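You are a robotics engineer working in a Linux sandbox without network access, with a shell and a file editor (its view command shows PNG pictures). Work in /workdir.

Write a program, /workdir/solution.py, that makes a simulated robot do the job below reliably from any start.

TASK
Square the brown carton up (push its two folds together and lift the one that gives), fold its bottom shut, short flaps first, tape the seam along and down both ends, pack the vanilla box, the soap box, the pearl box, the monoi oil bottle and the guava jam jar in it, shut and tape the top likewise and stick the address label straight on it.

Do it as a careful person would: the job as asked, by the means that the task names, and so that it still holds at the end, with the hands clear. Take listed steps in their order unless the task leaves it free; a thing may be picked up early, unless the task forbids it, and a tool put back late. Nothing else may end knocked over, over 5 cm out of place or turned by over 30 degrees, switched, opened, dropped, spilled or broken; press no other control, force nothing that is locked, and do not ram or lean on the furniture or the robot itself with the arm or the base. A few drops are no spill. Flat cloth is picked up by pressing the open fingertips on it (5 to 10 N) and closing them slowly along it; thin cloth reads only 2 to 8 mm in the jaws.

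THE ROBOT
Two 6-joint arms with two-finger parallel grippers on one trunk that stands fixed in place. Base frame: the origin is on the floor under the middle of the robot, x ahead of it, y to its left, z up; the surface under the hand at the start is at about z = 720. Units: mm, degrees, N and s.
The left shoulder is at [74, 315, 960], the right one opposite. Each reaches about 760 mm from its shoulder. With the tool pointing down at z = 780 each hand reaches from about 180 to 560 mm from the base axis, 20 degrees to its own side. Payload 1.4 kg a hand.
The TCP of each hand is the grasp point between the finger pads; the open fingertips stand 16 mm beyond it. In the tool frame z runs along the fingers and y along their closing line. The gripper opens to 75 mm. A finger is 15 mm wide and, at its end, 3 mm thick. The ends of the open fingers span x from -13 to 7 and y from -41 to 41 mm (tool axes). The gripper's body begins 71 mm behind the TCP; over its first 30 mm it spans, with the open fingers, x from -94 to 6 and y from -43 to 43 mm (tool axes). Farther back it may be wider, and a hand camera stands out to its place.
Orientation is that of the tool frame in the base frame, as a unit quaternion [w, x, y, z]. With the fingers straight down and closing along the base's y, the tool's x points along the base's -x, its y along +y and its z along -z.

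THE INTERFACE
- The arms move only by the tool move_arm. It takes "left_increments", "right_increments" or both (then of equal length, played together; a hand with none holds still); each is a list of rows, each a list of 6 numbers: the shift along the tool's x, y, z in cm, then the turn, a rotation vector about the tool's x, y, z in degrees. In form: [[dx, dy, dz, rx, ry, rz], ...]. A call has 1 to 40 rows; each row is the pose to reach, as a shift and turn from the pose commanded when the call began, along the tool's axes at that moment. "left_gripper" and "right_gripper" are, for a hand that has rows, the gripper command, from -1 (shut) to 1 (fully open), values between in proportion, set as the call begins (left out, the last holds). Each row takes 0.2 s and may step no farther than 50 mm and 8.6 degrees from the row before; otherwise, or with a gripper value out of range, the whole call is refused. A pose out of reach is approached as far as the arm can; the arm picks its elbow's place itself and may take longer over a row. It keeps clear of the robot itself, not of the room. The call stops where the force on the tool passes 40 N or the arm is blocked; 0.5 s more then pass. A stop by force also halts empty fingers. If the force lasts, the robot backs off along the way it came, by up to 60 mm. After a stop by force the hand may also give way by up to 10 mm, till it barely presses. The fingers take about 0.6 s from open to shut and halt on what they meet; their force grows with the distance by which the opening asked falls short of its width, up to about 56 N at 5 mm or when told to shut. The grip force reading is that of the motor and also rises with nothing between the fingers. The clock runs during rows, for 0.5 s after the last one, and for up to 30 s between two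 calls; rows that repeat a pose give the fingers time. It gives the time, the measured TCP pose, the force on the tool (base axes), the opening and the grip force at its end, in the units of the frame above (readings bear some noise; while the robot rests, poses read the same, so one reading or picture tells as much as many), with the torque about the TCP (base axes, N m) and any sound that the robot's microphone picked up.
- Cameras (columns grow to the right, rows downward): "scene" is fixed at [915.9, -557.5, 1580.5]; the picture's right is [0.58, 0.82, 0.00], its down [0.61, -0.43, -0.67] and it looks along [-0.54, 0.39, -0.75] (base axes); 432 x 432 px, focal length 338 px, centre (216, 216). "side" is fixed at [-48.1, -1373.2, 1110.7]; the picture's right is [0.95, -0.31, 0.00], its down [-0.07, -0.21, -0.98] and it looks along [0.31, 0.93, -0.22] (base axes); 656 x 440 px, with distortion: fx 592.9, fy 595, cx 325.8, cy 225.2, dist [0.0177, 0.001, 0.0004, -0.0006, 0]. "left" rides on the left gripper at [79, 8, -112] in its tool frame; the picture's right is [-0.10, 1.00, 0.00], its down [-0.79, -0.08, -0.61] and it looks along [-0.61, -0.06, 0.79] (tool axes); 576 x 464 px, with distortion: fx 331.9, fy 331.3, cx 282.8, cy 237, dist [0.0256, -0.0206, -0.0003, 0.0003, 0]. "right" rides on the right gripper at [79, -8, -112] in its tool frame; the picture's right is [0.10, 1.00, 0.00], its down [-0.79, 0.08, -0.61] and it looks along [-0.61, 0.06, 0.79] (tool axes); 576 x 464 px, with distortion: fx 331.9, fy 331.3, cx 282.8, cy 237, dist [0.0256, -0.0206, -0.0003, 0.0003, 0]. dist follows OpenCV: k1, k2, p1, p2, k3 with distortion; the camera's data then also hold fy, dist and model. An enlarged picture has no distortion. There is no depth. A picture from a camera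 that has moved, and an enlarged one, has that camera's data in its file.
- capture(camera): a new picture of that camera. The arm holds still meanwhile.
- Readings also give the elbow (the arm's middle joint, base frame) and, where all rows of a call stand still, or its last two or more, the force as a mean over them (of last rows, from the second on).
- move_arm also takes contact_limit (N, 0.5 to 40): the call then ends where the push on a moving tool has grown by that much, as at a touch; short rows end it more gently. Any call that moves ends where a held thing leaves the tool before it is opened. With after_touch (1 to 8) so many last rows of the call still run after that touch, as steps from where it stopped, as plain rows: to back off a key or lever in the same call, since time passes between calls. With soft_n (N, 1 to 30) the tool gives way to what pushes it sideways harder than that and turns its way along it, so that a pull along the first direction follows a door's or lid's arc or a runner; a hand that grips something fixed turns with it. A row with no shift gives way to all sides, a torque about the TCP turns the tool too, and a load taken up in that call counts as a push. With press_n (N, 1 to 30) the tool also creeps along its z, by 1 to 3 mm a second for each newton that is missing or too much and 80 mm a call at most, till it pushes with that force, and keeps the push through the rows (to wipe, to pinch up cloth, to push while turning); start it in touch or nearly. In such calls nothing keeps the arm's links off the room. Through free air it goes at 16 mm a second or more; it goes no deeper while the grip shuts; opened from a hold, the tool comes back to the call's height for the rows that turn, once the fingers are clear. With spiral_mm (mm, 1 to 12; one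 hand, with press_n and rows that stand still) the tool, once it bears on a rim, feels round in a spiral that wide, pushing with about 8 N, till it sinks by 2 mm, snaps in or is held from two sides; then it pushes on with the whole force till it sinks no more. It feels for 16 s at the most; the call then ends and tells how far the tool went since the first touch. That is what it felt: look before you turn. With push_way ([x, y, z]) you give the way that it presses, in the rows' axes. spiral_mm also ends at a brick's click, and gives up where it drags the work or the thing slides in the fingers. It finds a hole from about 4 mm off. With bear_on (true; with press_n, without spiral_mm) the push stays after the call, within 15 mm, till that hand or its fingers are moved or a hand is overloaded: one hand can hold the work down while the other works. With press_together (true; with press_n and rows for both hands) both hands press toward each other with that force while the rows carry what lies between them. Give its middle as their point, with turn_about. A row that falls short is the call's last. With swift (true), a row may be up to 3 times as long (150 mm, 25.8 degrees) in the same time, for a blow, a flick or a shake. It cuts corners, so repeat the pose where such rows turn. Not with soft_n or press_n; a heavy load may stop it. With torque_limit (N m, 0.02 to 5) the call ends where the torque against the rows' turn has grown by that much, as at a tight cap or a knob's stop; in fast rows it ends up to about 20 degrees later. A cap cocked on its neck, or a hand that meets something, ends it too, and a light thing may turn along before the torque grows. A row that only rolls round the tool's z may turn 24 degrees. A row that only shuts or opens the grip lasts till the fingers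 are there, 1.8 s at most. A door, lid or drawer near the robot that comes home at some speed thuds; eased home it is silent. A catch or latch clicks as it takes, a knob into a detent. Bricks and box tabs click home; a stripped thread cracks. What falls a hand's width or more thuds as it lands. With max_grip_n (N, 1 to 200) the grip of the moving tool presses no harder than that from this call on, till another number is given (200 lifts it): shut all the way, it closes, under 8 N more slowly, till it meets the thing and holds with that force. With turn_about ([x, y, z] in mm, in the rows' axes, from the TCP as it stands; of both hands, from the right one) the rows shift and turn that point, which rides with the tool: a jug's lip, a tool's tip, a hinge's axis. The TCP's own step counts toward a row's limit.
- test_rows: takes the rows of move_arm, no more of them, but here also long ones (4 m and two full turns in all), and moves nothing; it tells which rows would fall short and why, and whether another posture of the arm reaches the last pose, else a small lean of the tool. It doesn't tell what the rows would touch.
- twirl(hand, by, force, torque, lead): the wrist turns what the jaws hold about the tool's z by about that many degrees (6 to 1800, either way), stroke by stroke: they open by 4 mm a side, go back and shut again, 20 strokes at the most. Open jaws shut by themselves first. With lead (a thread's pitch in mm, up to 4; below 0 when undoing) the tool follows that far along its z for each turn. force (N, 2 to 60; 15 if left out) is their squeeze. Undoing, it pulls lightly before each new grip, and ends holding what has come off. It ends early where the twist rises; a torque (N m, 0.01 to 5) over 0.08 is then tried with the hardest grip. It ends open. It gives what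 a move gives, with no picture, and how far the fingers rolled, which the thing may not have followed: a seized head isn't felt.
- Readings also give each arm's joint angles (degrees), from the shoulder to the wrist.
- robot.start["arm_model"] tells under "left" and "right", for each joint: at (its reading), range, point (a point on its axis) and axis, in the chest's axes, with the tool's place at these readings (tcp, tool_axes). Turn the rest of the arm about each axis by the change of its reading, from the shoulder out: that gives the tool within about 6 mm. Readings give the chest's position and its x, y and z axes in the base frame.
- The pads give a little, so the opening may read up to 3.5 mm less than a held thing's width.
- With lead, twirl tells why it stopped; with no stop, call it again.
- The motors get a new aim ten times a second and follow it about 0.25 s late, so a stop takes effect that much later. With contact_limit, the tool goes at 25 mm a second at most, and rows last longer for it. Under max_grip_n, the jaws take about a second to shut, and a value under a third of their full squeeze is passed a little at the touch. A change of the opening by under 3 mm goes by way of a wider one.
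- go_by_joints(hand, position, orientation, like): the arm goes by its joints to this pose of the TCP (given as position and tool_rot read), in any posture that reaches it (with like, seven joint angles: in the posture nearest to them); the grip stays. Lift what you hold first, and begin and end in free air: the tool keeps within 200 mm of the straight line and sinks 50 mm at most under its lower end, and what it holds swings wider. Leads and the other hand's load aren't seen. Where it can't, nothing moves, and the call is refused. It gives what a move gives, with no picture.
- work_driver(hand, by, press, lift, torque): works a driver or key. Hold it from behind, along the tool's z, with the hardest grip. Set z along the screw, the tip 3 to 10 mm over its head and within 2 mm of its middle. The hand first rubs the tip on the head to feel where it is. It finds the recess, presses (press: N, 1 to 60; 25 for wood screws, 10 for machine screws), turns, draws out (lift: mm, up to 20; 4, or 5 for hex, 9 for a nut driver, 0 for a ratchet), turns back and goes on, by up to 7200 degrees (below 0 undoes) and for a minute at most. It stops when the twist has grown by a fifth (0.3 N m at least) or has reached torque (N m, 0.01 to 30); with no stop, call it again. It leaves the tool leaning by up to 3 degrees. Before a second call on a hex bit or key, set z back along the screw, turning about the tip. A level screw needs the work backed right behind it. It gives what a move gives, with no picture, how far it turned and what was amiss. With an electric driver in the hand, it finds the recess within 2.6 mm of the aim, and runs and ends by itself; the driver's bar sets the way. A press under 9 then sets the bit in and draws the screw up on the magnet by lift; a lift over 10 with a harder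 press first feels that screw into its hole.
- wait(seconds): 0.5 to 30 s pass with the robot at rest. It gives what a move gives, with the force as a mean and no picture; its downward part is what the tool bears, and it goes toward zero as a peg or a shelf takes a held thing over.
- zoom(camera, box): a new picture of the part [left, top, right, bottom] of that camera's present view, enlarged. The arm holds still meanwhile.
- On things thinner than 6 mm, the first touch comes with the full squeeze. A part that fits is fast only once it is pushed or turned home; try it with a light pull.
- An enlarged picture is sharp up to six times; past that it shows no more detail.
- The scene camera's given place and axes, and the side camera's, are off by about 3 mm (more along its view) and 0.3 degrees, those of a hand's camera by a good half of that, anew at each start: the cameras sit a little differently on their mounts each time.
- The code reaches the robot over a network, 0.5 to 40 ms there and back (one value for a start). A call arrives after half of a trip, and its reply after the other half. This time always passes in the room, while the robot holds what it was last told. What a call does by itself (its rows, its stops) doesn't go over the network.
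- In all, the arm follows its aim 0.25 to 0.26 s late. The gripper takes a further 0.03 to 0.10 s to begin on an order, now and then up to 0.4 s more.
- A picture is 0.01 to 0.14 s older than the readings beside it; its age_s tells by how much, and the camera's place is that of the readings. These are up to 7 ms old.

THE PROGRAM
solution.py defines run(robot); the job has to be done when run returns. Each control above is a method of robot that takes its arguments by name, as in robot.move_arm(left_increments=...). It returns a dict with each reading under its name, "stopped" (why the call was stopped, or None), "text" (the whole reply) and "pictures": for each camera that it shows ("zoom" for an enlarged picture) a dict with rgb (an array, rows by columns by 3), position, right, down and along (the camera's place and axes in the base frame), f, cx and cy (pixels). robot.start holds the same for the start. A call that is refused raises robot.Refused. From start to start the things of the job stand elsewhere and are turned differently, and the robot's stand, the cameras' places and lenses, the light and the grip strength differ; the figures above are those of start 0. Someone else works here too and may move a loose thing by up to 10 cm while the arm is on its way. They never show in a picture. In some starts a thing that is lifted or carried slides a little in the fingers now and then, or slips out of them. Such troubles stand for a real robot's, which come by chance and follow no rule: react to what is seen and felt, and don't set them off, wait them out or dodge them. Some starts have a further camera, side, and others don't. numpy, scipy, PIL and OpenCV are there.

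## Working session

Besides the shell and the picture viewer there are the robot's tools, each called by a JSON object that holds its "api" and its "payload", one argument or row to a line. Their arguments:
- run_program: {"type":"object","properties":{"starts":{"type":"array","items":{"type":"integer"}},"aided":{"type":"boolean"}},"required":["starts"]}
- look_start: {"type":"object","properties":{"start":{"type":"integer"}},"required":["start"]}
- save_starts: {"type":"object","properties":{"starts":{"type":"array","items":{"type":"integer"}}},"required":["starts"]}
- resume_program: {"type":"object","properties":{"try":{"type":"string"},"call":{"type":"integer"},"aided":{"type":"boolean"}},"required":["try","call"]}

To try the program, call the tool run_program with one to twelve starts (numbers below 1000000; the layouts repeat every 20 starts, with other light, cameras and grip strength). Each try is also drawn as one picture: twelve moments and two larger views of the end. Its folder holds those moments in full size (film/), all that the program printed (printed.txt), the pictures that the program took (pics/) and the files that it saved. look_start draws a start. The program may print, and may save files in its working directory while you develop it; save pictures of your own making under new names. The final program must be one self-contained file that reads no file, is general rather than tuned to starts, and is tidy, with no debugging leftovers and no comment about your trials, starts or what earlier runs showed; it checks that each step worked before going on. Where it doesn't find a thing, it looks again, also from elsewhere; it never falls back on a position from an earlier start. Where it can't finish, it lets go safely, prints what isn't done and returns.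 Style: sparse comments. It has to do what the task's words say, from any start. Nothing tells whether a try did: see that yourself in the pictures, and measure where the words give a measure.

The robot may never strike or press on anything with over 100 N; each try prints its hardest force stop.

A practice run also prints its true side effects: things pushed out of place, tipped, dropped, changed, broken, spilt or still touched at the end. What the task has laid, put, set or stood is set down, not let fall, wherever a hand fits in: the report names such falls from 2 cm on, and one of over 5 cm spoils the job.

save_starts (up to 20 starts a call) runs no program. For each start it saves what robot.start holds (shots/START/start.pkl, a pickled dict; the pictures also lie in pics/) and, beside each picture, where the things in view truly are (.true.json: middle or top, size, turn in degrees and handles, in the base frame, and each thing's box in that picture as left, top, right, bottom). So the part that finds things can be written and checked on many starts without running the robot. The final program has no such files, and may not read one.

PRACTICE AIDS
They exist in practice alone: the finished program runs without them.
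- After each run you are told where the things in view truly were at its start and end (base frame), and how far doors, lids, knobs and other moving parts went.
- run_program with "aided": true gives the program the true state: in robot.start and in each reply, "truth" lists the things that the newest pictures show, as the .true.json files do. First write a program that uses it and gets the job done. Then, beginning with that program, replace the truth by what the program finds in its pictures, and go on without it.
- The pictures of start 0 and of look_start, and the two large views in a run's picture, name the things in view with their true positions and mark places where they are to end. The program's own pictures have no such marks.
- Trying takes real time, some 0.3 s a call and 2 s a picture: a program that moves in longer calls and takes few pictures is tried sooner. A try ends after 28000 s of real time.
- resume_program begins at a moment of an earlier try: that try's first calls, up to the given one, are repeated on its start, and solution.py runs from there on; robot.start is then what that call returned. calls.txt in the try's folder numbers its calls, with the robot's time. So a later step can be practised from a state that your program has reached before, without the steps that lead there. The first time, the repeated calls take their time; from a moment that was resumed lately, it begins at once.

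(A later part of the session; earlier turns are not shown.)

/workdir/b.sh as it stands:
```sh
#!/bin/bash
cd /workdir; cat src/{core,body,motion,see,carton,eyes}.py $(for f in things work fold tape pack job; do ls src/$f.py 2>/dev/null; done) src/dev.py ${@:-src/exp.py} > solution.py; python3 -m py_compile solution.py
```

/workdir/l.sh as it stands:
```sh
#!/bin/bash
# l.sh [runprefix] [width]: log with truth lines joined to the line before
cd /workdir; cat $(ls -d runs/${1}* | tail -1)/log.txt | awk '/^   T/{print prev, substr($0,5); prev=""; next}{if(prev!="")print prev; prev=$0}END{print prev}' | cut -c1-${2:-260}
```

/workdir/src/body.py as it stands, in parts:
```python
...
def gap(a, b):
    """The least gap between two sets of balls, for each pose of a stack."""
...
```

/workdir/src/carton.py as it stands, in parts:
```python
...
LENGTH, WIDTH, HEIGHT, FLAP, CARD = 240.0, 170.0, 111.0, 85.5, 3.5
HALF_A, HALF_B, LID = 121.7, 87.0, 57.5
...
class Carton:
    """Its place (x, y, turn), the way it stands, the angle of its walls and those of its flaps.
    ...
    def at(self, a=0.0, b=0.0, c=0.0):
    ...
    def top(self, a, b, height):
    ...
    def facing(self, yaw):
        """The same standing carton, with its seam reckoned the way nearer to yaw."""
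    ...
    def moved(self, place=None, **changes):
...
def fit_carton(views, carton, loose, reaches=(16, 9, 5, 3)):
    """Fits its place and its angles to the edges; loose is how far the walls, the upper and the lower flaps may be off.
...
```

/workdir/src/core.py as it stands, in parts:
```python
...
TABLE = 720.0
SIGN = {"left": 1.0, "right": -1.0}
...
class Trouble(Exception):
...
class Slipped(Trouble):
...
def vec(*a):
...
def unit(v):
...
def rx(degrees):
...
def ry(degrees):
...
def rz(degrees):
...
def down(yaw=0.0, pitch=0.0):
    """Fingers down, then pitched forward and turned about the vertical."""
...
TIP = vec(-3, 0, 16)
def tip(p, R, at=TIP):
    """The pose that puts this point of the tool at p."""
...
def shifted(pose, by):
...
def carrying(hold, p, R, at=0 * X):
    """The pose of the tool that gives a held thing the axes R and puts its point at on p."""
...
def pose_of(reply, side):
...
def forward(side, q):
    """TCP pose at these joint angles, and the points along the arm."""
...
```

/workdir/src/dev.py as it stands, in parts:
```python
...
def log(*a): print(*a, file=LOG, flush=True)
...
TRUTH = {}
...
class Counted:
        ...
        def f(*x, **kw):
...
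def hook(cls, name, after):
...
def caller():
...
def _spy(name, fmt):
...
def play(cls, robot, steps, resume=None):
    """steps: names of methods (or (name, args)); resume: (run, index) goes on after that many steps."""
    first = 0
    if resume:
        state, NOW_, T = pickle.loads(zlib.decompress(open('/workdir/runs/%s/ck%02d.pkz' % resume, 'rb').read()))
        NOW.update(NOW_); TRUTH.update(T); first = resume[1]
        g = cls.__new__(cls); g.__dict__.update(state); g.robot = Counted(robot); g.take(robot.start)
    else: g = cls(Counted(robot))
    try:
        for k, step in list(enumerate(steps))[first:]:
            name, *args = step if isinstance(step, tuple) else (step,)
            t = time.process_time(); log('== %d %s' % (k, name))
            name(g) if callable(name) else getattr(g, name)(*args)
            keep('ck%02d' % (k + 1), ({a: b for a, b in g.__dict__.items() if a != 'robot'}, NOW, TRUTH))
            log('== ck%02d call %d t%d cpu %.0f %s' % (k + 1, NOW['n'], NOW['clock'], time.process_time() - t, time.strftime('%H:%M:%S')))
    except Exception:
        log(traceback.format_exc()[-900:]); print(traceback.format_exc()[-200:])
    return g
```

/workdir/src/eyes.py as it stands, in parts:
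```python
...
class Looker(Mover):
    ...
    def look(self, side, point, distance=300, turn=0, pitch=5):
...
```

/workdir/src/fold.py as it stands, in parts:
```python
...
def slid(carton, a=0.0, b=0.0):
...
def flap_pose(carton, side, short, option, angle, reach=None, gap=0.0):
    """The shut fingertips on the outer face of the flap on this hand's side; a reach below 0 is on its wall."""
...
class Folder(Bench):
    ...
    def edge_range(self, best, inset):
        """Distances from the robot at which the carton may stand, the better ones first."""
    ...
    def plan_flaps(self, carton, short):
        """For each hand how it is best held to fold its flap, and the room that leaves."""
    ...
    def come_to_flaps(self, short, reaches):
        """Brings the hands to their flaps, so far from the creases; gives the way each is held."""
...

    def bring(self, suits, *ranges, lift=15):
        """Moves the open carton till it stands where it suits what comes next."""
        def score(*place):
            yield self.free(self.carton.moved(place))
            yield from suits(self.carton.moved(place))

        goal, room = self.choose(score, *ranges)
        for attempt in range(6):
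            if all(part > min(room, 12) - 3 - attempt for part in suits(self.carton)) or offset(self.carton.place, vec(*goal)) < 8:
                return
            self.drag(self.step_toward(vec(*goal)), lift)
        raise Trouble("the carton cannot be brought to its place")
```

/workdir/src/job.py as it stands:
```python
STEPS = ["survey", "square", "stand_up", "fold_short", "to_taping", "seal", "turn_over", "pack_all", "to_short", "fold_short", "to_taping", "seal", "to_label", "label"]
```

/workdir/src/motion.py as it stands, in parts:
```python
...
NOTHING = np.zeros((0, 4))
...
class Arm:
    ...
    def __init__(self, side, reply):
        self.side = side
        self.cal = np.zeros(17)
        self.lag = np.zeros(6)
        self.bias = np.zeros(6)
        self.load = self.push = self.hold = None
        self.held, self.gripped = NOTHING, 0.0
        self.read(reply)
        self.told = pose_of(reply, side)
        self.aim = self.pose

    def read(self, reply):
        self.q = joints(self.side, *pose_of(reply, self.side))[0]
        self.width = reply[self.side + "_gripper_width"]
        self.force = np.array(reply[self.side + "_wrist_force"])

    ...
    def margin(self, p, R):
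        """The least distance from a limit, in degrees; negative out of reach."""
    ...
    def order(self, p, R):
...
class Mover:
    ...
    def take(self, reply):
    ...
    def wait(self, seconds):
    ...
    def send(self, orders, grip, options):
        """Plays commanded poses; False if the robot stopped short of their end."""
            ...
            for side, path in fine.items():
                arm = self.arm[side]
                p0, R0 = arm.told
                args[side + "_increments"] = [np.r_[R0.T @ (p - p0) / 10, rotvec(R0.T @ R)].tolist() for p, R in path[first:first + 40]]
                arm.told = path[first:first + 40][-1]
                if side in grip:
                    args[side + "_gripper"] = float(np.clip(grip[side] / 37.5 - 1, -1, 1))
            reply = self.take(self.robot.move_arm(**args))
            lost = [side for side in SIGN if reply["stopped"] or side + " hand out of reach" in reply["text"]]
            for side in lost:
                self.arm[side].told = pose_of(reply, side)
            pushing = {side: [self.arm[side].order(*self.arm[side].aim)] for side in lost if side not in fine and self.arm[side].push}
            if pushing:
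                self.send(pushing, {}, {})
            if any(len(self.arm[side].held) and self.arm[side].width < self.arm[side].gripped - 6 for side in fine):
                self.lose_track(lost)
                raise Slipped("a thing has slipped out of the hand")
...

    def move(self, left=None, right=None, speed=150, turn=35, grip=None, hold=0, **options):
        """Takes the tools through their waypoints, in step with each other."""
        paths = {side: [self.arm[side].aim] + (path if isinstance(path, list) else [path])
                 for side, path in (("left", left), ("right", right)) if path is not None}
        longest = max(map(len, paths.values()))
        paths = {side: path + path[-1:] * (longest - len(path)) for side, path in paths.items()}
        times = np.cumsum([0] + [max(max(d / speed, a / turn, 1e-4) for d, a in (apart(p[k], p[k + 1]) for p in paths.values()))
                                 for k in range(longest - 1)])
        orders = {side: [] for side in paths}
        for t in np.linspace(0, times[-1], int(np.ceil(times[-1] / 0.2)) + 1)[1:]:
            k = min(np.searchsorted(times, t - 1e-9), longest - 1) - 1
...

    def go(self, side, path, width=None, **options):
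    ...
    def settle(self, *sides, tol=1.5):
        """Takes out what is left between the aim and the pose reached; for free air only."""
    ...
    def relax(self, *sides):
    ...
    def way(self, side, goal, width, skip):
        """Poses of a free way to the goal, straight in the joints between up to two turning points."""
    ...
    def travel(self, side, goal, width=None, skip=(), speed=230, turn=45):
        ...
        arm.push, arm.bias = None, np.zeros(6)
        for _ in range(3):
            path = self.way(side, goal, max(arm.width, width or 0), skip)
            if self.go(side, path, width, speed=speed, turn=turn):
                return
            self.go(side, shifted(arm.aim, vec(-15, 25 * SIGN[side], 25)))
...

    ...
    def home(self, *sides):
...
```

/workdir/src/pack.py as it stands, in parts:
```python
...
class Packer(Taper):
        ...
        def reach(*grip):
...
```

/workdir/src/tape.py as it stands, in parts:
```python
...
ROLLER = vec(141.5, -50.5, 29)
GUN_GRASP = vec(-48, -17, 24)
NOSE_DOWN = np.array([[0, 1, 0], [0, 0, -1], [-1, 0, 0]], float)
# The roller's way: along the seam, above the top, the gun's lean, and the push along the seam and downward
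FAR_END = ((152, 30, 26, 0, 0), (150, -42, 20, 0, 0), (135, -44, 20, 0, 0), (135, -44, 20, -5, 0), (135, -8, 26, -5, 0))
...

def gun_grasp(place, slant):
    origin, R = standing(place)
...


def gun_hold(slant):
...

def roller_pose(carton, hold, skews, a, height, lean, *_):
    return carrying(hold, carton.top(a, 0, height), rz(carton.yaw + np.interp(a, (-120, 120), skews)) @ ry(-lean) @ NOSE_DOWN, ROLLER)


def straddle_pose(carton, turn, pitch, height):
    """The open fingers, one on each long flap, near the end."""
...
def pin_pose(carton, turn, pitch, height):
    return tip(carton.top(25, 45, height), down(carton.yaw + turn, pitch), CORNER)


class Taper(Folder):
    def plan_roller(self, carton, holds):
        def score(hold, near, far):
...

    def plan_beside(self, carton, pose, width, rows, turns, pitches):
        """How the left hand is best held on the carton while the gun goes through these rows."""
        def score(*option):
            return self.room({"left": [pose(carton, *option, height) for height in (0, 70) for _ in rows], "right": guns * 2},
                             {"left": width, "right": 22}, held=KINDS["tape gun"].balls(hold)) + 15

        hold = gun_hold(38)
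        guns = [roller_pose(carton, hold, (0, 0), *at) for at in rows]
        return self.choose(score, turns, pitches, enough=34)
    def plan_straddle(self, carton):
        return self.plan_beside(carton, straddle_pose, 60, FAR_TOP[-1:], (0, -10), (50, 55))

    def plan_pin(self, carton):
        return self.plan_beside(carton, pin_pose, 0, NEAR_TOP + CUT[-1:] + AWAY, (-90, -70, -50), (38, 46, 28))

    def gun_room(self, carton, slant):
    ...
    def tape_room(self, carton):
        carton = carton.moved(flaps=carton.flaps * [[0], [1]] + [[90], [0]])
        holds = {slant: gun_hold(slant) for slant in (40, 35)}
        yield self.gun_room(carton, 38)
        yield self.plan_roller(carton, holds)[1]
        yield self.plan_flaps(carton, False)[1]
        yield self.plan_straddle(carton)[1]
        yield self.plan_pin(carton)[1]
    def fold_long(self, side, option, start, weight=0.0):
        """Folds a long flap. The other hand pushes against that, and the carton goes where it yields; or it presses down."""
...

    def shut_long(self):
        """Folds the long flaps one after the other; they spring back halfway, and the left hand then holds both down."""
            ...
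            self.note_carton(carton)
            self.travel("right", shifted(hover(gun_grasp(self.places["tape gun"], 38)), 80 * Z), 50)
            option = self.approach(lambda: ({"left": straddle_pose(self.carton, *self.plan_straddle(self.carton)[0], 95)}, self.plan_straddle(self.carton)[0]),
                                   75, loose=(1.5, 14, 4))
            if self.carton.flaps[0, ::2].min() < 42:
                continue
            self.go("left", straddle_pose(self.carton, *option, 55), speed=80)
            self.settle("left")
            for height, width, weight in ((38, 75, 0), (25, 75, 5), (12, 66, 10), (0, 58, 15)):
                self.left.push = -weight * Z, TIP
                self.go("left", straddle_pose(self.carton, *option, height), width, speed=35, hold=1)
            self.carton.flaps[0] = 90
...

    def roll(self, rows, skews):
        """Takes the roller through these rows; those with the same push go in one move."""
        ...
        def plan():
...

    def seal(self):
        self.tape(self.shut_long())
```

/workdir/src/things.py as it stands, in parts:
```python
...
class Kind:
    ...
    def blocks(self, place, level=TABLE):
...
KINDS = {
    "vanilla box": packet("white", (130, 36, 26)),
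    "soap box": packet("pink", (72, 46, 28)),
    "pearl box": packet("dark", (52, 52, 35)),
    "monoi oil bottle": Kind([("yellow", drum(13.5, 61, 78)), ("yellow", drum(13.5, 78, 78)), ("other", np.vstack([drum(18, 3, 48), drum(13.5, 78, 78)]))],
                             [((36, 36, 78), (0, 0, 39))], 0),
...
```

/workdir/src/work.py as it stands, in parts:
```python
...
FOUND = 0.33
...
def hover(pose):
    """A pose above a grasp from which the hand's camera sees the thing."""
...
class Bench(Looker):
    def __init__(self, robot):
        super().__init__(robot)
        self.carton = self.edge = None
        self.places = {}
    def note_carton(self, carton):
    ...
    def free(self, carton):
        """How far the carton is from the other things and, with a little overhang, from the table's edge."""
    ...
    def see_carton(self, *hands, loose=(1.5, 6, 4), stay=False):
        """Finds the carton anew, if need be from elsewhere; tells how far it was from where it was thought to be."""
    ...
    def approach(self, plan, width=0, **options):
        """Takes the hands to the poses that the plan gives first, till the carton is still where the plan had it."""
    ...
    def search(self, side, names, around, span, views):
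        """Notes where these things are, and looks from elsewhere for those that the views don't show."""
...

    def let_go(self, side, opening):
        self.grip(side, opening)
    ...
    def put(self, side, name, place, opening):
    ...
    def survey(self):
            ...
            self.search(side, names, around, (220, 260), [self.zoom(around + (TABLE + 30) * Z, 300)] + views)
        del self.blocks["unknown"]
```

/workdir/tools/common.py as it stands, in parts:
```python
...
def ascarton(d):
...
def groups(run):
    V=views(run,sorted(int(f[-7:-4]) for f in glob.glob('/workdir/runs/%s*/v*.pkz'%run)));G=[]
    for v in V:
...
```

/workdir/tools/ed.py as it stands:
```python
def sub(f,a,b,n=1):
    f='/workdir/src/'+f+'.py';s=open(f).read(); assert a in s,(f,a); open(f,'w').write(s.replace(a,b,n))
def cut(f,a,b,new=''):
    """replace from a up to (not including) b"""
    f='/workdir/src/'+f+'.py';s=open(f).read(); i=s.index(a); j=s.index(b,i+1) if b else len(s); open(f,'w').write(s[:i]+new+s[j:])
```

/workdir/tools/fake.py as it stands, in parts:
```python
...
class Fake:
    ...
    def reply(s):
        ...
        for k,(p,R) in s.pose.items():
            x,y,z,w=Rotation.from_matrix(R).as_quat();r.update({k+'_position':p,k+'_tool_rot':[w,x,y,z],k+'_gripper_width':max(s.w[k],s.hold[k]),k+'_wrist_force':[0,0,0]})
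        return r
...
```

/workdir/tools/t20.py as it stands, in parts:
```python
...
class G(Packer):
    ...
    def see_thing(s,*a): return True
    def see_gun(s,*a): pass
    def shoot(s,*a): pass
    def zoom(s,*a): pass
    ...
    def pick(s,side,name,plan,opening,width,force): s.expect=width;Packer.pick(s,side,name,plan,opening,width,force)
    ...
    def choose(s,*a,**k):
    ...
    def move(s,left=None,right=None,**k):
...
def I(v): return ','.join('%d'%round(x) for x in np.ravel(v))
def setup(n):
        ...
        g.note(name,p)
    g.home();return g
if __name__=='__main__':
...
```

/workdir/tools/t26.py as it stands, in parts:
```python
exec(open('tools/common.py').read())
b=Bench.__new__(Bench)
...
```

```bash
cd /workdir
cat > /tmp/e.py <<'E'
exec(open('tools/ed.py').read())
cut('motion','''            lost = [side for side in SIGN if reply["stopped"]''','''    def move(self''','''            short = {side: float(mm) for side, mm in re.findall(r"(left|right) hand out of reach.*?short by ([\\d.]+) mm", reply["text"])}
            lost = [side for side in SIGN if reply["stopped"] or short.get(side, 0) > 10]
            for side in short:
                self.arm[side].unsure = True
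            for arm in (self.arm[side] for side in lost):
                arm.told = pose_of(reply, arm.side)
                if arm.side not in fine and arm.push:
                    self.send({arm.side: [arm.order(*arm.aim)]}, {}, {})
                elif "held thing left" not in (reply["stopped"] or ""):
                    arm.aim, arm.bias = arm.pose, np.zeros(6)
            for arm in (self.arm[side] for side in fine):
                if len(arm.held) and arm.width < arm.gripped - 6:
                    arm.aim = arm.pose
                    raise Slipped("a thing has slipped out of the %s hand" % arm.side)
            if "held thing left" in (reply["stopped"] or ""):
                row = re.search(r"in row (\\d+)", reply["text"])
                done = first + (int(row.group(1)) - 1 if row else 0)
                return self.send({side: path[min(done, len(path) - 1):] for side, path in fine.items()}, grip, options)
            if lost:
                return False
        return True

    def resume_track(self, arm):
        """After a row that fell short, only a move by the joints tells what the arm is commanded to."""
        pose = forward(arm.side, arm.q)[:2]
        x, y, z, w = Rotation.from_matrix(pose[1]).as_quat()
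        try:
            self.take(self.robot.go_by_joints(hand=arm.side, position=pose[0].tolist(), orientation=[w, x, y, z], like=arm.angles))
            arm.told, arm.aim, arm.unsure = pose, arm.pose, False
        except self.robot.Refused:
            pass

''')
sub('motion','''        self.held, self.gripped = NOTHING, 0.0
''','''        self.held, self.gripped, self.unsure = NOTHING, 0.0, False
''')
sub('motion','''        self.width = reply[self.side + "_gripper_width"]
''','''        self.angles = list(reply[self.side + "_joint angles"])
        self.width = reply[self.side + "_gripper_width"]
''')
sub('motion','''        for _ in range(3):
            path = self.way(''','''        for _ in range(3):
            if arm.unsure:
                self.resume_track(arm)
            path = self.way(''')
cut('tape','''# The roller's way''','''def gun_grasp''','''WALL = HALF_A + CARD / 2 + 12
# The roller's way: along the seam, above the top, and the gun's lean. Leaning more at the far end, the gun's side
# plate would meet the edge; leaning less at the near end, its blade cuts the tape.
OVER_END = (140, 45, 24)
FAR_WALL = ((152, 24, 20), (149, -42, 13), (WALL, -42, 13), (WALL, -22, 14), (WALL, -8, 17))
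FAR_EDGE = ((140, 4, 22), (132, 20, 28), (113, 19, 32), (113, 12, 32))
NEAR_EDGE = ((-122, 20, 37), (-143, 15, 43), (-144, -8, 48), (-WALL, -8, 48))
NEAR_WALL = ((-WALL, -48, 52),)
CUT = ((-WALL, -48, 44), (-138, -48, 36), (-141, -48, 28))
AWAY = ((-165, -40, 30), (-165, 40, 30))
HALFWAY, PAST_PIN, SEAM_END = (45, 12, 30), (-62, 12, 32), (-114, 12, 34)
# For the sake of reach, the gun may be skewed and banked a little at the near and the far end
TWISTS = ((0, 0), (5, 0), (0, -7), (5, -7)), ((0, 0), (-5, 0), (-5, 7))


''')
sub('tape','GUN_GRASP = vec(-48, -17, 24)','GUN_GRASP = vec(-47, -17, 24)')
cut('tape','def roller_pose','def straddle_pose','''def roller_pose(carton, hold, twists, a, height, lean):
    (near_skew, near_bank), (far_skew, far_bank) = twists
    skew, bank = np.interp(a, (-120, 120), (near_skew, far_skew)), np.interp(a, (-135, -115, 115, 135), (near_bank, 0, 0, far_bank))
    return carrying(hold, carton.top(a, 0, height), rz(carton.yaw + skew) @ rx(bank) @ ry(-lean) @ NOSE_DOWN, ROLLER)


''')
sub('tape','carton.top(25, 45, height)','carton.top(50, 48, height)')
cut('tape','    def plan_roller','    def plan_beside','''    def plan_roller(self, carton, hold):
        """The gun's twists at both ends, and the room that they leave."""
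        def score(rows, twist):
            path = [roller_pose(carton, hold, (twist, twist), *at) for at in rows]
            return self.room({"right": path}, 22, alone=True, held=balls)

        balls = KINDS["tape gun"].balls(hold)
        ends = (SEAM_END,) + NEAR_EDGE[1:3] + NEAR_WALL + CUT[-1:] + AWAY, (OVER_END,) + FAR_WALL[:2] + FAR_EDGE[:1]
        plans = [self.choose(lambda twist: score(rows, twist), twists, enough=22, cost=lambda twist: 0.6 * abs(twist[0]) + abs(twist[1]))
                 for rows, twists in zip(ends, TWISTS)]
        twists = [plan[0][0] for plan in plans]
        return twists, min(room for _, room in plans) - 0.3 * np.abs(twists).sum()

    def plan_slant(self, carton):
        def score(slant):
            yield self.plan_roller(carton, gun_hold(slant))[1]
            yield self.gun_room(carton, slant) + 10

        return self.choose(score, (34, 29, 40), enough=22)

''')
sub('tape','''        hold = gun_hold(38)
        guns = [roller_pose(carton, hold, (0, 0), *at) for at in rows]''','''        hold = gun_hold(34)
        guns = [roller_pose(carton, hold, ((0, 0), (0, 0)), *at) for at in rows]''')
sub('tape','FAR_TOP[-1:]','(HALFWAY,)')
sub('tape','NEAR_TOP + CUT[-1:] + AWAY','(PAST_PIN,) + CUT[-1:] + AWAY')
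sub('tape','''        holds = {slant: gun_hold(slant) for slant in (40, 35)}
        yield self.gun_room(carton, 38)
        yield self.plan_roller(carton, holds)[1]
        yield self.plan_flaps(carton, False)[1]
''','''        yield self.plan_slant(carton)[1]
        yield self.plan_flaps(carton, False)[1] + 8
''')
sub('tape','gun_grasp(self.places["tape gun"], 38)','gun_grasp(self.places["tape gun"], 34)')
cut('tape','    def roll(self','    def seal(self','''    def fetch_gun(self):
        """Brings the gun over the far end of the seam; gives its twists."""
        for _ in range(5):
            try:
                slant = self.plan_slant(self.carton)[0][0]
                self.pick("right", "tape gun", lambda: lambda place: gun_grasp(place, slant), 50, 22, 200)
                self.go("right", shifted(self.right.aim, 100 * Z), speed=100)
                twists, room = self.plan_roller(self.carton, self.right.hold)
                self.travel("right", roller_pose(self.carton, self.right.hold, twists, *OVER_END), speed=140, turn=28)
                if self.see_gun() > FOUND and self.plan_roller(self.carton, self.right.hold)[1] > min(room, 6) - 8:
                    return self.plan_roller(self.carton, self.right.hold)[0]
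                self.put("right", "tape gun", self.gun_rest, 50)
            except Slipped:
                self.find_dropped("right", "tape gun")
        raise Trouble("the tape gun does not stay in the hand")

    def tape(self, straddle):
        """Runs the tape up the far wall, along the seam and down the near wall, while the left hand keeps the carton still."""
        def roller():
            p, R = gun.pose
            return (p + R @ point - self.carton.top(0, 0, 0)) @ rz(self.carton.yaw)

        def roll(rows, onward=0, weight=0):
            gun.push = rz(self.carton.yaw) @ vec(onward, 0, -weight), point
            self.left.push = rz(self.carton.yaw) @ vec(-0.8 * onward, 0, -holding), TIP
            self.move(self.left.aim if holding else None, [roller_pose(self.carton, gun.hold, twists, *row) for row in rows], speed=50, turn=20, hold=1)

        gun, holding = self.right, 15
        twists = self.fetch_gun()
        point = gun.hold[0] + gun.hold[1] @ ROLLER
        roll(FAR_WALL[:1])
        self.settle("right")
        roll(FAR_WALL[1:3])
        roll(FAR_WALL[2:3], -5)
        roll(FAR_WALL[3:], -5)
        self.carton = slid(self.carton, np.clip(roller()[0] + 1.5 - WALL, -10, 10))
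        roll(FAR_EDGE)
        roll(FAR_EDGE[-1:], 0, 8)
        roll([HALFWAY], -1.5, 9)
        self.relax("left")
        self.go("left", [straddle_pose(self.carton, *straddle, 20), shifted(straddle_pose(self.carton, *straddle, 50), rz(self.carton.yaw) @ vec(-30, 130, 0))])
        self.home("left")
        holding = 0
        roll([PAST_PIN], -1, 8)
        pin = self.plan_pin(self.carton)[0]
        self.travel("left", pin_pose(self.carton, *pin, 45), 0)
        self.go("left", pin_pose(self.carton, *pin, 0), speed=50)
        holding, a = 11, SEAM_END[0] + 14
        for part in (1, 0.8, 0):
            roll([(a, *SEAM_END[1:])], 0, 7)
            a += part * np.clip(SEAM_END[0] - roller()[0], -20, 5)
        roll(NEAR_EDGE)
        roll(NEAR_EDGE[-1:], 6)
        roll(NEAR_WALL, 6)
        roll(CUT, 6)
        roll(AWAY)
        self.relax()
        self.go("left", pin_pose(self.carton, *pin, 60))
        self.put("right", "tape gun", self.gun_rest, 50)

    def to_taping(self):
        self.note_carton(self.carton.facing(5))
        self.bring(self.tape_room, self.edge_range(420, 100), (-110, -80, -140, -50, -170, -200, -20), (5, 10, 0, 15, -5, 20, -10, 25, -15),
                   lift=15 * (self.carton.stance == "legs"), enough=20)

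''')
sub('tape','''            self.left.push = rz(self.carton.yaw) @ vec(-0.8 * onward, 0, -holding), TIP
''','''            self.left.push = (rz(self.carton.yaw) @ vec(-0.8 * onward, 0, -holding), TIP) if holding else None
''')
sub('fold','def bring(self, suits, *ranges, lift=15):','def bring(self, suits, *ranges, lift=15, enough=12):')
sub('fold','''            yield self.free(self.carton.moved(place))
            yield from suits(self.carton.moved(place))

        goal, room = self.choose(score, *ranges)''','''            yield self.free(self.carton.moved(place)) + enough - 12
            yield from suits(self.carton.moved(place))

        goal, room = self.choose(score, *ranges, enough=enough)''')
sub('fold','min(room, 12) - 3 - attempt','min(room, enough) * (0.75 - 0.1 * attempt) - 1')
sub('work','''    def let_go(self''','''    def find_dropped(self, side, name):
        arm = self.arm[side]
        p, R = arm.pose
        under = (p + R @ arm.hold[0]) * [1, 1, 0]
        self.relax(side)
        self.let_go(side, 60)
        self.go(side, shifted(arm.aim, 50 * Z))
        self.blocks[name] = [(under + TABLE * Z, np.eye(3), vec(1, 1, 0) * KINDS[name].size[0] / 2 + 70 * Z)]
        views = [self.look(side, under + (TABLE + 30) * Z, 380), self.zoom(under + (TABLE + 30) * Z, 260)]
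        self.search(side, [name], under, (170, 170), views)

    def let_go(self''')
sub('work','''        del self.blocks["unknown"]''','''        del self.blocks["unknown"]
        self.gun_rest = self.places["tape gun"]''')
sub('work','self.carton = self.edge = None','self.carton = self.edge = self.gun_rest = None')
sub('dev','''g.take(robot.start)
''','''g.take(robot.start)
        for o, d in ((g, dict(gun_rest=g.places['tape gun'])), (g.left, dict(gripped=0, unsure=False)), (g.right, dict(gripped=0, unsure=False))):
            for a, b in d.items(): o.__dict__.setdefault(a, b)
''')
E
python3 /tmp/e.py; sed -i "s/r.update({k+'_position':p,/r.update({k+'_joint angles':[0]*7,k+'_position':p,/" tools/fake.py; sed -i 's/def see_gun(s,\*a): pass/def see_gun(s,*a): return 1/; s/    g.home();return g/    g.gun_rest=g.places["tape gun"];g.home();return g/' tools/t20.py
cat > /tmp/a.py <<'E'
exec(open('tools/t21.py').read())
for n in (0,3,8,11,4):
  g=setup(n);c=Carton((400,0,90),'legs',90);g.note_carton(c);t=time.time();g.out=[];g.to_taping();print(n,g.edge,I(g.places['tape gun']),g.out,I(g.carton.place),list(map(int,g.tape_room(g.carton))),g.plan_slant(g.carton),g.plan_roller(g.carton,gun_hold(g.plan_slant(g.carton)[0][0])),'%.0f s'%(time.time()-t))
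g=setup(0);c=Carton((428,-90.6,5),'legs',90);g.note_carton(c);print(list(g.tape_room(c)),g.plan_slant(c),g.plan_roller(c,gun_hold(29)),g.plan_pin(c))
E
OMP_NUM_THREADS=1 python3 /tmp/a.py
```

```text
0 223.0 420,-377,9 ['bring(423,-110,5):-1', 'drag423,-110,5:53'] 423,-110,5 [20, 100, -1, 19] ((29,), np.float64(20.500187160481772)) ([(0, 0), (-5, 0)], np.float64(20.500187160481772)) 24 s
3 370.0 586,-360,19 ['bring(470,-110,0):-1', 'step_toward(0,30,0):-16', 'drag465,-55,45:57', 'step_toward(0,30,0):3', 'drag498,-82,22:16', 'drag470,-110,0:30'] 470,-110,0 [6, 63, -1, 9] ((29,), np.float64(6.137464401555997)) ([(5, 0), (-5, 7)], np.float64(6.137464401555997)) 20 s
8 368.0 643,-309,6 ['bring(468,-110,0):-1', 'step_toward(0,30,0):-14', 'drag464,-55,45:57', 'step_toward(0,30,0):4', 'drag496,-82,22:12', 'REACH travel r -4', 'drag468,-110,0:31'] 468,-110,0 [8, 65, -1, 9] ((29,), np.float64(8.453639289546453)) ([(5, 0), (-5, 7)], np.float64(8.453639289546453)) 17 s
11 210.0 501,-371,5 ['bring(410,-110,5):-1', 'drag410,-110,5:55'] 410,-110,5 [14, 101, -1, 19] ((34,), np.float64(14.001601998718566)) ([(0, 0), (-5, 0)], np.float64(14.001601998718566)) 19 s
4 324.0 528,-416,10 ['bring(424,-110,5):-1', 'drag442,-55,48:57', 'drag424,-110,5:28'] 424,-110,5 [24, 100, -1, 19] ((34,), np.float64(24.003557061614835)) ([(0, 0), (-5, 7)], np.float64(24.003557061614835)) 21 s
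[np.float64(18.39378236437326), np.float64(104.13151527220836), np.float64(-1.268758150990628), np.float64(19.01787168577765)] ((34,), np.float64(18.39378236437326)) ([(5, 0), (-5, 0)], np.float64(16.6493293552205)) ((-90, 46), np.float64(19.01787168577765))
```

```bash
cd /workdir; cat > /tmp/a.py <<'E'
exec(open('tools/t21.py').read())
c=Carton((423,-110,5),'legs',90);c.flaps[0]=90;g.note_carton(c);del g.blocks['tape gun']
def sp(a,turn,pitch,h): return tip(c.top(a,0,h),rz(c.yaw+turn)@down(0,pitch),vec(6,0,16))
for s in (29,34):
 hold=gun_hold(s)
 for ra,psi in ((45,30),(45,22),(45,15),(55,22)):
  gun=roller_pose(c,hold,((0,0),(0,0)),ra,12,psi)
  print('slant',s,'roller',ra,psi,'m %.0f'%g.right.margin(*gun),' | '.join(' '.join('%3d,%3d'%tuple(gap(g.left.balls(sp(-76,t,p,h),60),g.right.balls(gun,22,KINDS['tape gun'].balls(hold))) for h in(0,25)) for p in (50,55,60)) for t in (0,-10)))
E
OMP_NUM_THREADS=1 python3 /tmp/a.py
```

```text
slant 29 roller 45 30 m 27  42, 25  49, 33  57, 42 |  46, 31  55, 40  63, 49
slant 29 roller 45 22 m 27  62, 49  71, 57  77, 66 |  64, 55  73, 64  83, 73
slant 29 roller 45 15 m 18  72, 65  66, 57  59, 52 |  79, 75  82, 76  81, 74
slant 29 roller 55 22 m 27  71, 57  79, 65  73, 69 |  73, 63  82, 73  92, 82
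slant 34 roller 45 30 m 28  44, 26  52, 34  59, 42 |  46, 32  56, 40  64, 49
slant 34 roller 45 22 m 28  64, 50  72, 58  80, 67 |  64, 56  73, 65  83, 74
slant 34 roller 45 15 m 17  74, 67  68, 59  60, 53 |  79, 75  83, 77  82, 74
slant 34 roller 55 22 m 28  72, 58  81, 66  75, 72 |  73, 64  82, 73  92, 83
```

```bash
cd /workdir; cat > /tmp/e.py <<'E'
exec(open('tools/ed.py').read())
sub('tape','(132, 20, 28), (113, 19, 32), (113, 12, 32))','(132, 20, 26), (113, 19, 28), (113, 12, 28))')
sub('tape','(45, 12, 30), (-62','(45, 12, 22), (-62')
sub('tape','''            return self.room({"left": [pose(carton, *option, height) for height in (0, 70) for _ in rows], "right": guns * 2},
                             {"left": width, "right": 22}, held=KINDS["tape gun"].balls(hold)) + 15
''','''            yield self.room({"left": [pose(carton, *option, 90)]}, width, alone=True) + 10
            yield self.room({"left": [pose(carton, *option, height) for height in (0, 25) for _ in rows], "right": guns * 2},
                            {"left": width, "right": 22}, held=KINDS["tape gun"].balls(hold))
''')
sub('tape','''guns = [roller_pose(carton, hold, ((0, 0), (0, 0)), *at) for at in rows]
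        return self.choose(score, turns, pitches, enough=34)''','''guns = [roller_pose(carton, hold, self.plan_roller(carton, hold)[0], *at) for at in rows]
        return self.choose(score, turns, pitches, enough=22)''')
sub('tape','''        guns = [roller_pose(carton, hold, self.plan_roller(carton, hold)[0], *at) for at in rows]''','''        twists = self.plan_roller(carton, hold)[0]
        guns = [roller_pose(carton, hold, twists, *at) for at in rows]''')
E
python3 /tmp/e.py; cat > src/exp.py <<'E'
def gun_(g,r,a,k):
    t=TRUTH.get('blue tape gun')
    if t and g.right.hold and ('roll' in caller() or 'see_gun' in caller() or 'put' in caller()) and len(g.right.held):
        p,R=g.right.pose;p,R=p+R@g.right.hold[0],R@g.right.hold[1];B=rz(-g.carton.yaw)
        log('      roller',I(B@(p+R@ROLLER-g.carton.top(0,0,0))),'psi %.0f'%np.degrees(np.arcsin((B@R)[0,0])),'true-model c',I(B@(t['centre']-p-R@vec(0,0,29))),'h',I(B@(t['handles'][0]-p-R@vec(-93.4,-17,29))))
hook(Mover,'move',gun_)
hook(Taper,'see_gun',lambda g,r,a,k:log('  see_gun %.2f'%r))
def long_(g): g.straddle=g.shut_long()
def tape_(g):
    g.wait(1.3);g.tape(g.straddle);g.home();g.zoom(g.carton.top(0,0,0),170);g.look('right',g.carton.top(-90,0,-20),330,0,25)
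def run(robot):
    g=play(Packer,robot,STEPS[:5]+[long_,tape_],resume=("050_start0",6))
E
./b.sh
```

```text
(no output)
```

{"api": "resume_program", "payload": {
  "try": "050_start0",
  "call": 169,
  "aided": true
}}

```text
start 0: the program ran to its end; ended at 401 s after 48 calls; force stops 0; side effects: none; picture: runs/053_start0/film.png
truly, at the start (base frame, mm): brown carton middle [405.0, 35.0, 722.0], turned -90.0 degrees; vanilla box middle [488.0, -574.0, 733.0], turned 179.0 degrees; brown carton inside top [355.0, 35.0, 808.0], turned -90.0 degrees; soap box middle [349.0, 301.0, 734.0], turned -39.0 degrees; pearl box middle [313.0, 402.0, 737.0], turned 36.0 degrees; monoi oil bottle middle [242.0, 315.0, 759.0], turned 64.0 degrees; guava jam jar middle [444.0, 419.0, 753.0], turned -56.0 degrees; address label middle [565.0, 295.0, 795.0], turned -90.0 degrees; brown carton back bottom flap middle [306.0, -135.0, 732.0], turned to 0.0 degrees (shut 90.0, open 0.0); brown carton front bottom flap middle [306.0, 35.0, 722.0], turned to 0.0 degrees (shut 90.0, open 0.0); brown carton right bottom flap middle [310.0, -170.0, 725.0], turned to -0.0 degrees (shut 90.0, open 0.0); brown carton left bottom flap middle [310.0, 70.0, 729.0], turned to 0.0 degrees (shut 90.0, open 0.0); brown carton back wall middle [405.0, -135.0, 732.0], turned to 178.0 degrees (shut 90.0, open 0.0); brown carton right wall middle [405.0, -170.0, 725.0], turned to 2.0 degrees (shut 90.0, open 0.0); brown carton left wall middle [405.0, 70.0, 729.0], turned to 2.0 degrees (shut 90.0, open 0.0); brown carton back top flap middle [504.0, -135.0, 732.0], turned to 0.0 degrees (shut 90.0, open 0.0)
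truly, at the end (base frame, mm): brown carton middle [440.0, -5.0, 861.0], turned -173.0 degrees; vanilla box middle [488.0, -574.0, 733.0], turned 179.0 degrees; brown carton inside top [452.0, -91.0, 911.0], turned -173.0 degrees; soap box middle [349.0, 301.0, 734.0], turned -39.0 degrees; pearl box middle [313.0, 402.0, 737.0], turned 36.0 degrees; monoi oil bottle middle [242.0, 315.0, 759.0], turned 64.0 degrees; guava jam jar middle [444.0, 419.0, 753.0], turned -56.0 degrees; address label middle [565.0, 295.0, 795.0], turned -90.0 degrees; brown carton right bottom flap middle [371.0, -103.0, 912.0], turned to 91.0 degrees (shut 90.0, open 0.0); brown carton right wall middle [328.0, -107.0, 861.0], turned to 87.7 degrees (shut 90.0, open 0.0); brown carton back bottom flap middle [451.0, -135.0, 917.0], turned to 90.2 degrees (shut 90.0, open 0.0); brown carton front bottom flap middle [446.0, -47.0, 917.0], turned to 90.3 degrees (shut 90.0, open 0.0); brown carton back wall middle [456.0, -177.0, 861.0], turned to 92.3 degrees (shut 90.0, open 0.0); brown carton right top flap middle [328.0, -107.0, 767.0], turned to 0.0 degrees (shut 90.0, open 0.0); brown carton left bottom flap middle [526.0, -79.0, 912.0], turned to 91.2 degrees (shut 90.0, open 0.0); brown carton back top flap middle [456.0, -177.0, 763.0], turned to 0.4 degrees (shut 90.0, open 0.0)
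truly, parts that move: brown carton back bottom flap turns from 90 (shut) to 0 (open) degrees: 0 at the start, 0 to 90.3 on the way, 90.2 at the end; brown carton front bottom flap turns from 90 (shut) to 0 (open) degrees: 0 at the start, 0 to 90.3 on the way, 90.3 at the end; brown carton right bottom flap turns from 90 (shut) to 0 (open) degrees: -0 at the start, -0 to 91 on the way, 91 at the end; brown carton left bottom flap turns from 90 (shut) to 0 (open) degrees: 0 at the start, 0 to 91.2 on the way, 91.2 at the end; brown carton back wall turns from 90 (shut) to 0 (open) degrees: 178 at the start, 92.2 to 178 on the way, 92.3 at the end; brown carton right wall turns from 90 (shut) to 0 (open) degrees: 2 at the start, 2 to 87.8 on the way, 87.7 at the end; brown carton left wall turns from 90 (shut) to 0 (open) degrees: 2 at the start, 2 to 87.7 on the way, 87.7 at the end; brown carton back top flap turns from 90 (shut) to 0 (open) degrees: 0 at the start, 0 to 0.4 on the way, 0.4 at the end
```

```bash
cd /workdir; ./l.sh 053 150 | grep -v 'pick\|choose' | head -90;  python3 tools/m.py 053 'pics/*.png' 2 600 '-2:'
```

```text
== 6 <function tape_ at 0x7f223c89d080>
  find tape gun [ 426.1 -372.6   11.4] 0.57 v[50]
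m179 t327 tape_/tape/fetch_gun r e1,2,0 F0,0,-6 w21 blue=429,-368,892,11,0
m180 t332 tape_/tape/fetch_gun/travel r e-1,0,3 F-3,0,-6 w21 blue=556,-97,1116,16,97
  see_gun 0.36
m183 t334 tape_/tape/roll blue=580,-94,1092,18,97
      roller 152,-1,26 psi 21 true-model c 2,2,-2 h 4,2,-1
m184 t335 tape_/tape/settle r e1,0,-2 F-5,0,-6 w21 blue=581,-94,1087,20,97
m185 t336 tape_/tape/settle r e0,0,2 F-1,-1,-6 w21 blue=581,-94,1091,18,96
m186 t338 tape_/tape/roll blue=587,-93,1015,27,97
      roller 143,-1,-50 psi 14 true-model c 2,3,-2 h 4,4,-2
  ! 340.0 ['heard: rip']
m187 t340 tape_/tape/roll 
      roller 136,2,-49 psi 13 true-model c 5,1,-2 h 4,0,-1
  ! 341.5 ['heard: rip']
m188 t341 tape_/tape/roll blue=575,-95,1053,21,97
      roller 135,1,-13 psi 17 true-model c 4,1,-2 h 5,1,-2
m189 t344 tape_/tape/roll blue=525,-79,1079,1,90
      roller 116,1,14 psi 28 true-model c 3,2,-2 h 3,2,-1
  ! 345.2 ['heard: rip']
m190 t345 tape_/tape/roll 
      roller 115,-1,10 psi 28 true-model c 3,1,2 h 2,1,1
  ! 347.0 ['heard: rip']
m191 t347 tape_/tape/roll blue=468,-84,1080,2,90
      roller 41,1,10 psi 21 true-model c 3,1,1 h 2,1,1
m192 t349 tape_/tape l e0,-2,1 F0,-1,0 w58 
m193 t352 tape_/tape/home/travel l e1,-2,1 F-1,-2,-2 w58 
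  ! 355.7 ['heard: rip, rip']
m194 t355 tape_/tape/roll blue=336,-97,1077,4,90
      roller -65,0,11 psi 31 true-model c 2,1,1 h 2,1,1
m195 t359 tape_/tape/travel l e1,-3,2 F-5,2,-2 w0 
m196 t361 tape_/tape l e0,-2,-1 F2,0,1 w0 
  ! 363.1 ['heard: rip']
m197 t363 tape_/tape/roll blue=295,-103,1075,3,89
      roller -98,-5,12 psi 35 true-model c 3,1,-1 h 2,1,-1
m198 t364 tape_/tape/roll blue=281,-105,1075,3,89
      roller -112,-5,12 psi 34 true-model c 2,1,-1 h 2,1,-1
m199 t365 tape_/tape/roll 
      roller -114,-4,12 psi 34 true-model c 2,1,0 h 2,1,-1
m200 t368 tape_/tape/roll blue=228,-108,1037,6,90
      roller -137,-1,-11 psi 47 true-model c 6,1,-3 h 5,-1,-3
  ! 369.3 ['heard: rip']
m201 t369 tape_/tape/roll blue=235,-109,1041,5,90 brow=436,-6,861,-173,90
      roller -122,-7,-2 psi 50 true-model c 4,2,-5 h 5,0,-3
  ! 371.0 ['heard: rip']
m202 t371 tape_/tape/roll blue=224,-108,1002,5,90
      roller -123,-5,-34 psi 55 true-model c 5,3,-5 h 5,1,-3
  ! 373.4 ['heard: snap']
m203 t373 tape_/tape/roll blue=278,-102,1022,6,90 brow=440,-4,861,-173,90
      roller -120,-2,-38 psi 33 true-model c 2,2,-5 h 4,1,-4
m204 t376 tape_/tape/roll blue=242,-105,1099,5,90
      roller -164,0,39 psi 30 true-model c 3,1,-6 h 5,0,-5
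m205 t378 tape_/tape l e-4,-5,7 F-5,2,-1 w0 
m206 t385 tape_/tape/put/arrive/travel r e-2,-1,-1 F1,0,-3 w21 blue=429,-368,839,9,8
      roller 114,-320,-71 psi 85 true-model c 8,5,-9 h 9,6,4
m207 t386 tape_/tape/put r e3,-3,4 F0,-1,-1 w21 blue=435,-369,766,10,7
      roller 118,-322,-143 psi 85 true-model c 9,6,-7 h 9,6,5
m208 t387 tape_/tape/put/lower/settle r e4,-2,4 F-2,1,1 w21 
      roller 119,-320,-143 psi 85 true-model c 9,5,-7 h 10,6,5
m209 t388 tape_/tape/put/lower/settle r e5,0,2 F-2,0,1 w21 
      roller 120,-319,-143 psi 85 true-model c 8,5,-7 h 8,6,6
m210 t389 tape_/tape/put/lower r e3,-1,2 F-1,-1,8 w21 blue=435,-368,749,10,0
      roller 119,-320,-167 psi 85 true-model c 9,5,0 h 9,5,1
m212 t393 tape_/tape/put r e-5,5,-7 F2,-1,-1 w49 
m213 t395 tape_/home/travel r e0,1,0 F-1,1,-1 w49 
m214 t398 tape_/home/travel l e1,1,1 F1,1,2 w0 btf=0
m216 t400 tape_/look/arrive/travel r e-1,-1,-1 F1,0,1 w74 
== ck07 call 217 t400 cpu 3 22:01:10
/workdir/runs/053_start0 2 (600, 1200, 3)
```

View /workdir/view/a.png

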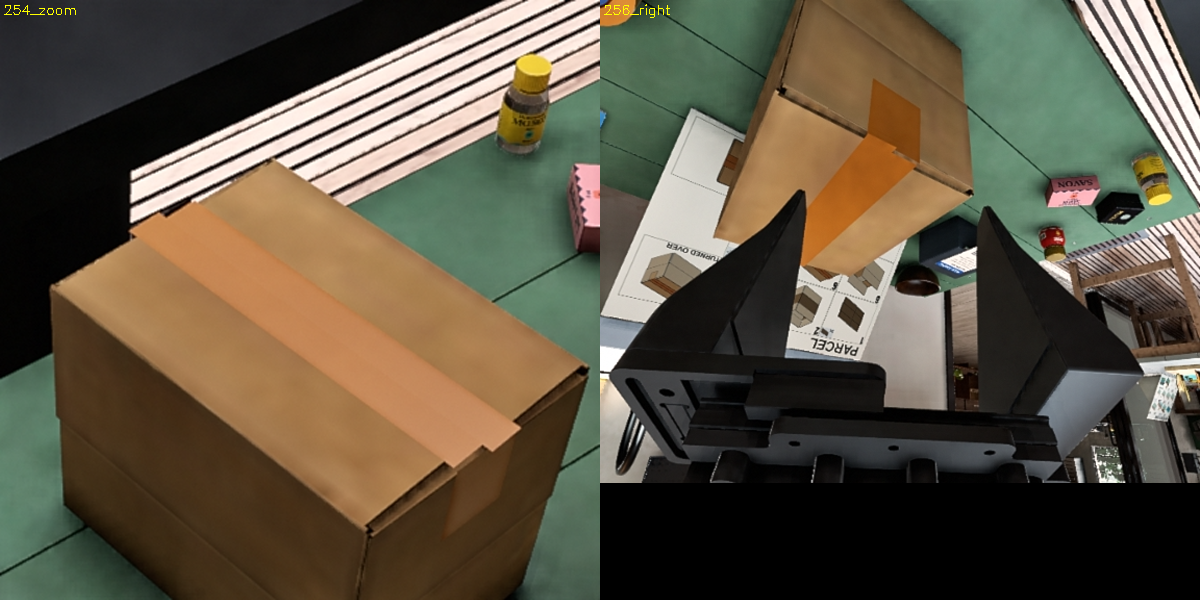

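```bash
cd /workdir
cat > /tmp/e.py <<'E'
exec(open('tools/ed.py').read())
sub('tape','(-144, -8, 48), (-WALL, -8, 48))','(-144, -11, 48), (-WALL, -11, 48))')
sub('tape','''        roll(NEAR_EDGE[-1:], 6)
        roll(NEAR_WALL, 6)
        roll(CUT, 6)''','''        roll(NEAR_EDGE[-1:], 5, 0.5)
        roll(NEAR_WALL, 5, 1)
        roll(CUT, 5.5, 1)''')
sub('tape','holding, a = 11,','holding, a = 13,')
sub('tape','self.see_gun() > FOUND','self.see_gun() > 0.2')
cut('tape','    def shut_long','''            self.travel("right", shifted(hover(gun_grasp''','''    def crease_long(self):
        """Folds the long flaps one after the other and holds them; let go, they spring back only halfway."""
        options = self.come_to_flaps(False, (74, 35 if self.carton.flaps[0, 0] < 20 else 10))
        right, left = self.carton.flaps[0, ::2]
        self.fold_long("left", options["left"], left)
        carton = self.carton
        self.relax("right")
        self.left.push = -12 * Z, TIP
        self.move(self.left.aim, [flap_pose(carton, "right", False, options["right"], right, *at) for at in ((35, 14), (74, 14), (74, 0))], speed=80)
        self.fold_long("right", options["right"], right, 14)
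        self.wait(20)
        self.relax()
        self.move(**{side: [flap_pose(carton, side, False, options[side], angle, gap=gap) for angle, gap in ((75, 4), (55, 8), (35, 20), (20, 60))]
                     for side in SIGN}, speed=80)
        carton.flaps[0, ::2] = 53
        self.note_carton(carton)

    def shut_long(self):
        """Shuts the long flaps and leaves the left hand holding both down; gives the way it is held."""
        def plan():
            option = self.plan_straddle(self.carton)[0]
            return {"left": straddle_pose(self.carton, *option, 95)}, option

        for _ in range(4):
            if self.carton.flaps[0, ::2].min() < 42:
                self.crease_long()
''')
cut('tape','''            option = self.approach(lambda: ({"left": straddle''','''            if self.carton.flaps[0, ::2].min() < 42:
                continue''','''            option = self.approach(plan, 75, loose=(1.5, 14, 4))
''')
sub('tape','''                self.left.push = -weight * Z, TIP
                self.go("left", straddle_pose''','''                self.left.push = -weight * Z * (sprung or height == 0), TIP
                self.go("left", straddle_pose''')
sub('tape','''            self.go("left", straddle_pose(self.carton, *option, 55), speed=80)
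''','''            sprung = self.carton.flaps[0, ::2].min() < 70
            self.go("left", straddle_pose(self.carton, *option, 55), speed=80)
''')
cut('tape','    def seal(self',None,'''    def taped(self):
        """Whether tape shows along the seam and down both ends."""
        self.home()
        self.see_carton(loose=(1.5, 14, 4))
        carton = self.carton
        if carton.flaps[0, ::2].min() < 80:
            return False
        views = [self.look("right", carton.top(-70, 0, -20), 330, 0, 22), self.zoom(carton.top(0, 0, -20), 190)]
        shares = [tape_share(views, carton, end) for end in (-1, 0, 1)]
        return all(share is None or share > 0.7 for share in shares)

    def seal(self):
        for _ in range(3):
            try:
                self.tape(self.shut_long())
            except Slipped:
                self.relax()
                self.go("left", shifted(self.left.aim, 60 * Z))
                self.home("left")
                self.find_dropped("right", "tape gun")
            if self.taped():
                return
        raise Trouble("the seam is not taped from end to end")
''')
sub('tape','''class Taper(Folder):''','''def tape_share(views, carton, end):
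    """How much of the seam (0) or of the wall at one end (-1, 1) is redder along its middle than beside it; None if it is not seen."""
    spots = [(end * (WALL - 12), -depth) for depth in range(12, 36, 4)] if end else [(a, 0) for a in range(-108, 109, 9)]
    points = np.array([[carton.top(a, b, height) for b in (-9, 9, -42, 42)] for a, height in spots])
    normal, redder = (end * rz(carton.yaw) @ X if end else Z), []
    for view in views:
        if unit(view.p - points[0, 0]) @ normal > 0.2:
            colours = view.at(cv2.GaussianBlur(np.float32(view.rgb), (0, 0), 1.5) + 5, points)
            red = np.log(colours[..., 0] / colours[..., 1])
            redder.append(np.where(view.at(view.clear, points).all(1), red[:, :2].max(1) - red[:, 2:].mean(1), -np.inf))
    redder = np.max(redder + [np.full(len(spots), -np.inf)], 0)
    seen = np.isfinite(redder)
    return (redder[seen] > 0.035).mean() if seen.mean() > 0.4 else None


class Taper(Folder):''')
E
python3 /tmp/e.py; cat > /tmp/a.py <<'E'
exec(open('tools/common.py').read())
src=open('src/tape.py').read();a=src.index('def tape_share');exec(src[a:src.index('class Taper')].replace('    seen = np','    print(end,I(100*np.maximum(redder,-.99)));seen = np'))
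def I(v): return ','.join('%d'%round(x) for x in np.ravel(v))
for run in('052','053'):
    ids=sorted(int(f[-7:-4]) for f in glob.glob('runs/%s*/v*.pkz'%run))[-2:]
    V=views(run,ids);c=fit_carton(V,ascarton(V[0].guess),(1.5,3,3))[0];print(c.place,[tape_share(V,c,e) for e in(-1,0,1)])
E
python3 /tmp/a.py
cat > src/exp.py <<'E'
_spy('tape_share',lambda r,a:(a[2],r))
hook(Taper,'see_gun',lambda g,r,a,k:log('  see_gun %.2f'%r))
def tape_(g):
    g.wait(1.3);g.tape(g.straddle);log(g.taped())
def run(robot):
    g=play(Packer,robot,STEPS[:6]+[tape_]+STEPS[6:8],resume=("050_start0",6))
E
./b.sh
```

```text
-1 0,0,1,0,0,0
0 31,30,29,30,29,30,30,30,30,30,31,30,29,16,15,15,15,15,15,16,16,17,18,16,16
1 -2,1,-2,0,1,0
[424.5 -87.    5.6] [np.float64(0.0), np.float64(1.0), np.float64(0.0)]
-1 32,31,31,30,29,30
0 31,30,30,30,30,31,30,8,8,9,9,8,8,8,7,7,6,6,5,6,4,4,3,3,3
1 -2,3,4,5,5,5
[443.1 -91.7   7.6] [np.float64(1.0), np.float64(0.88), np.float64(0.6666666666666666)]
```

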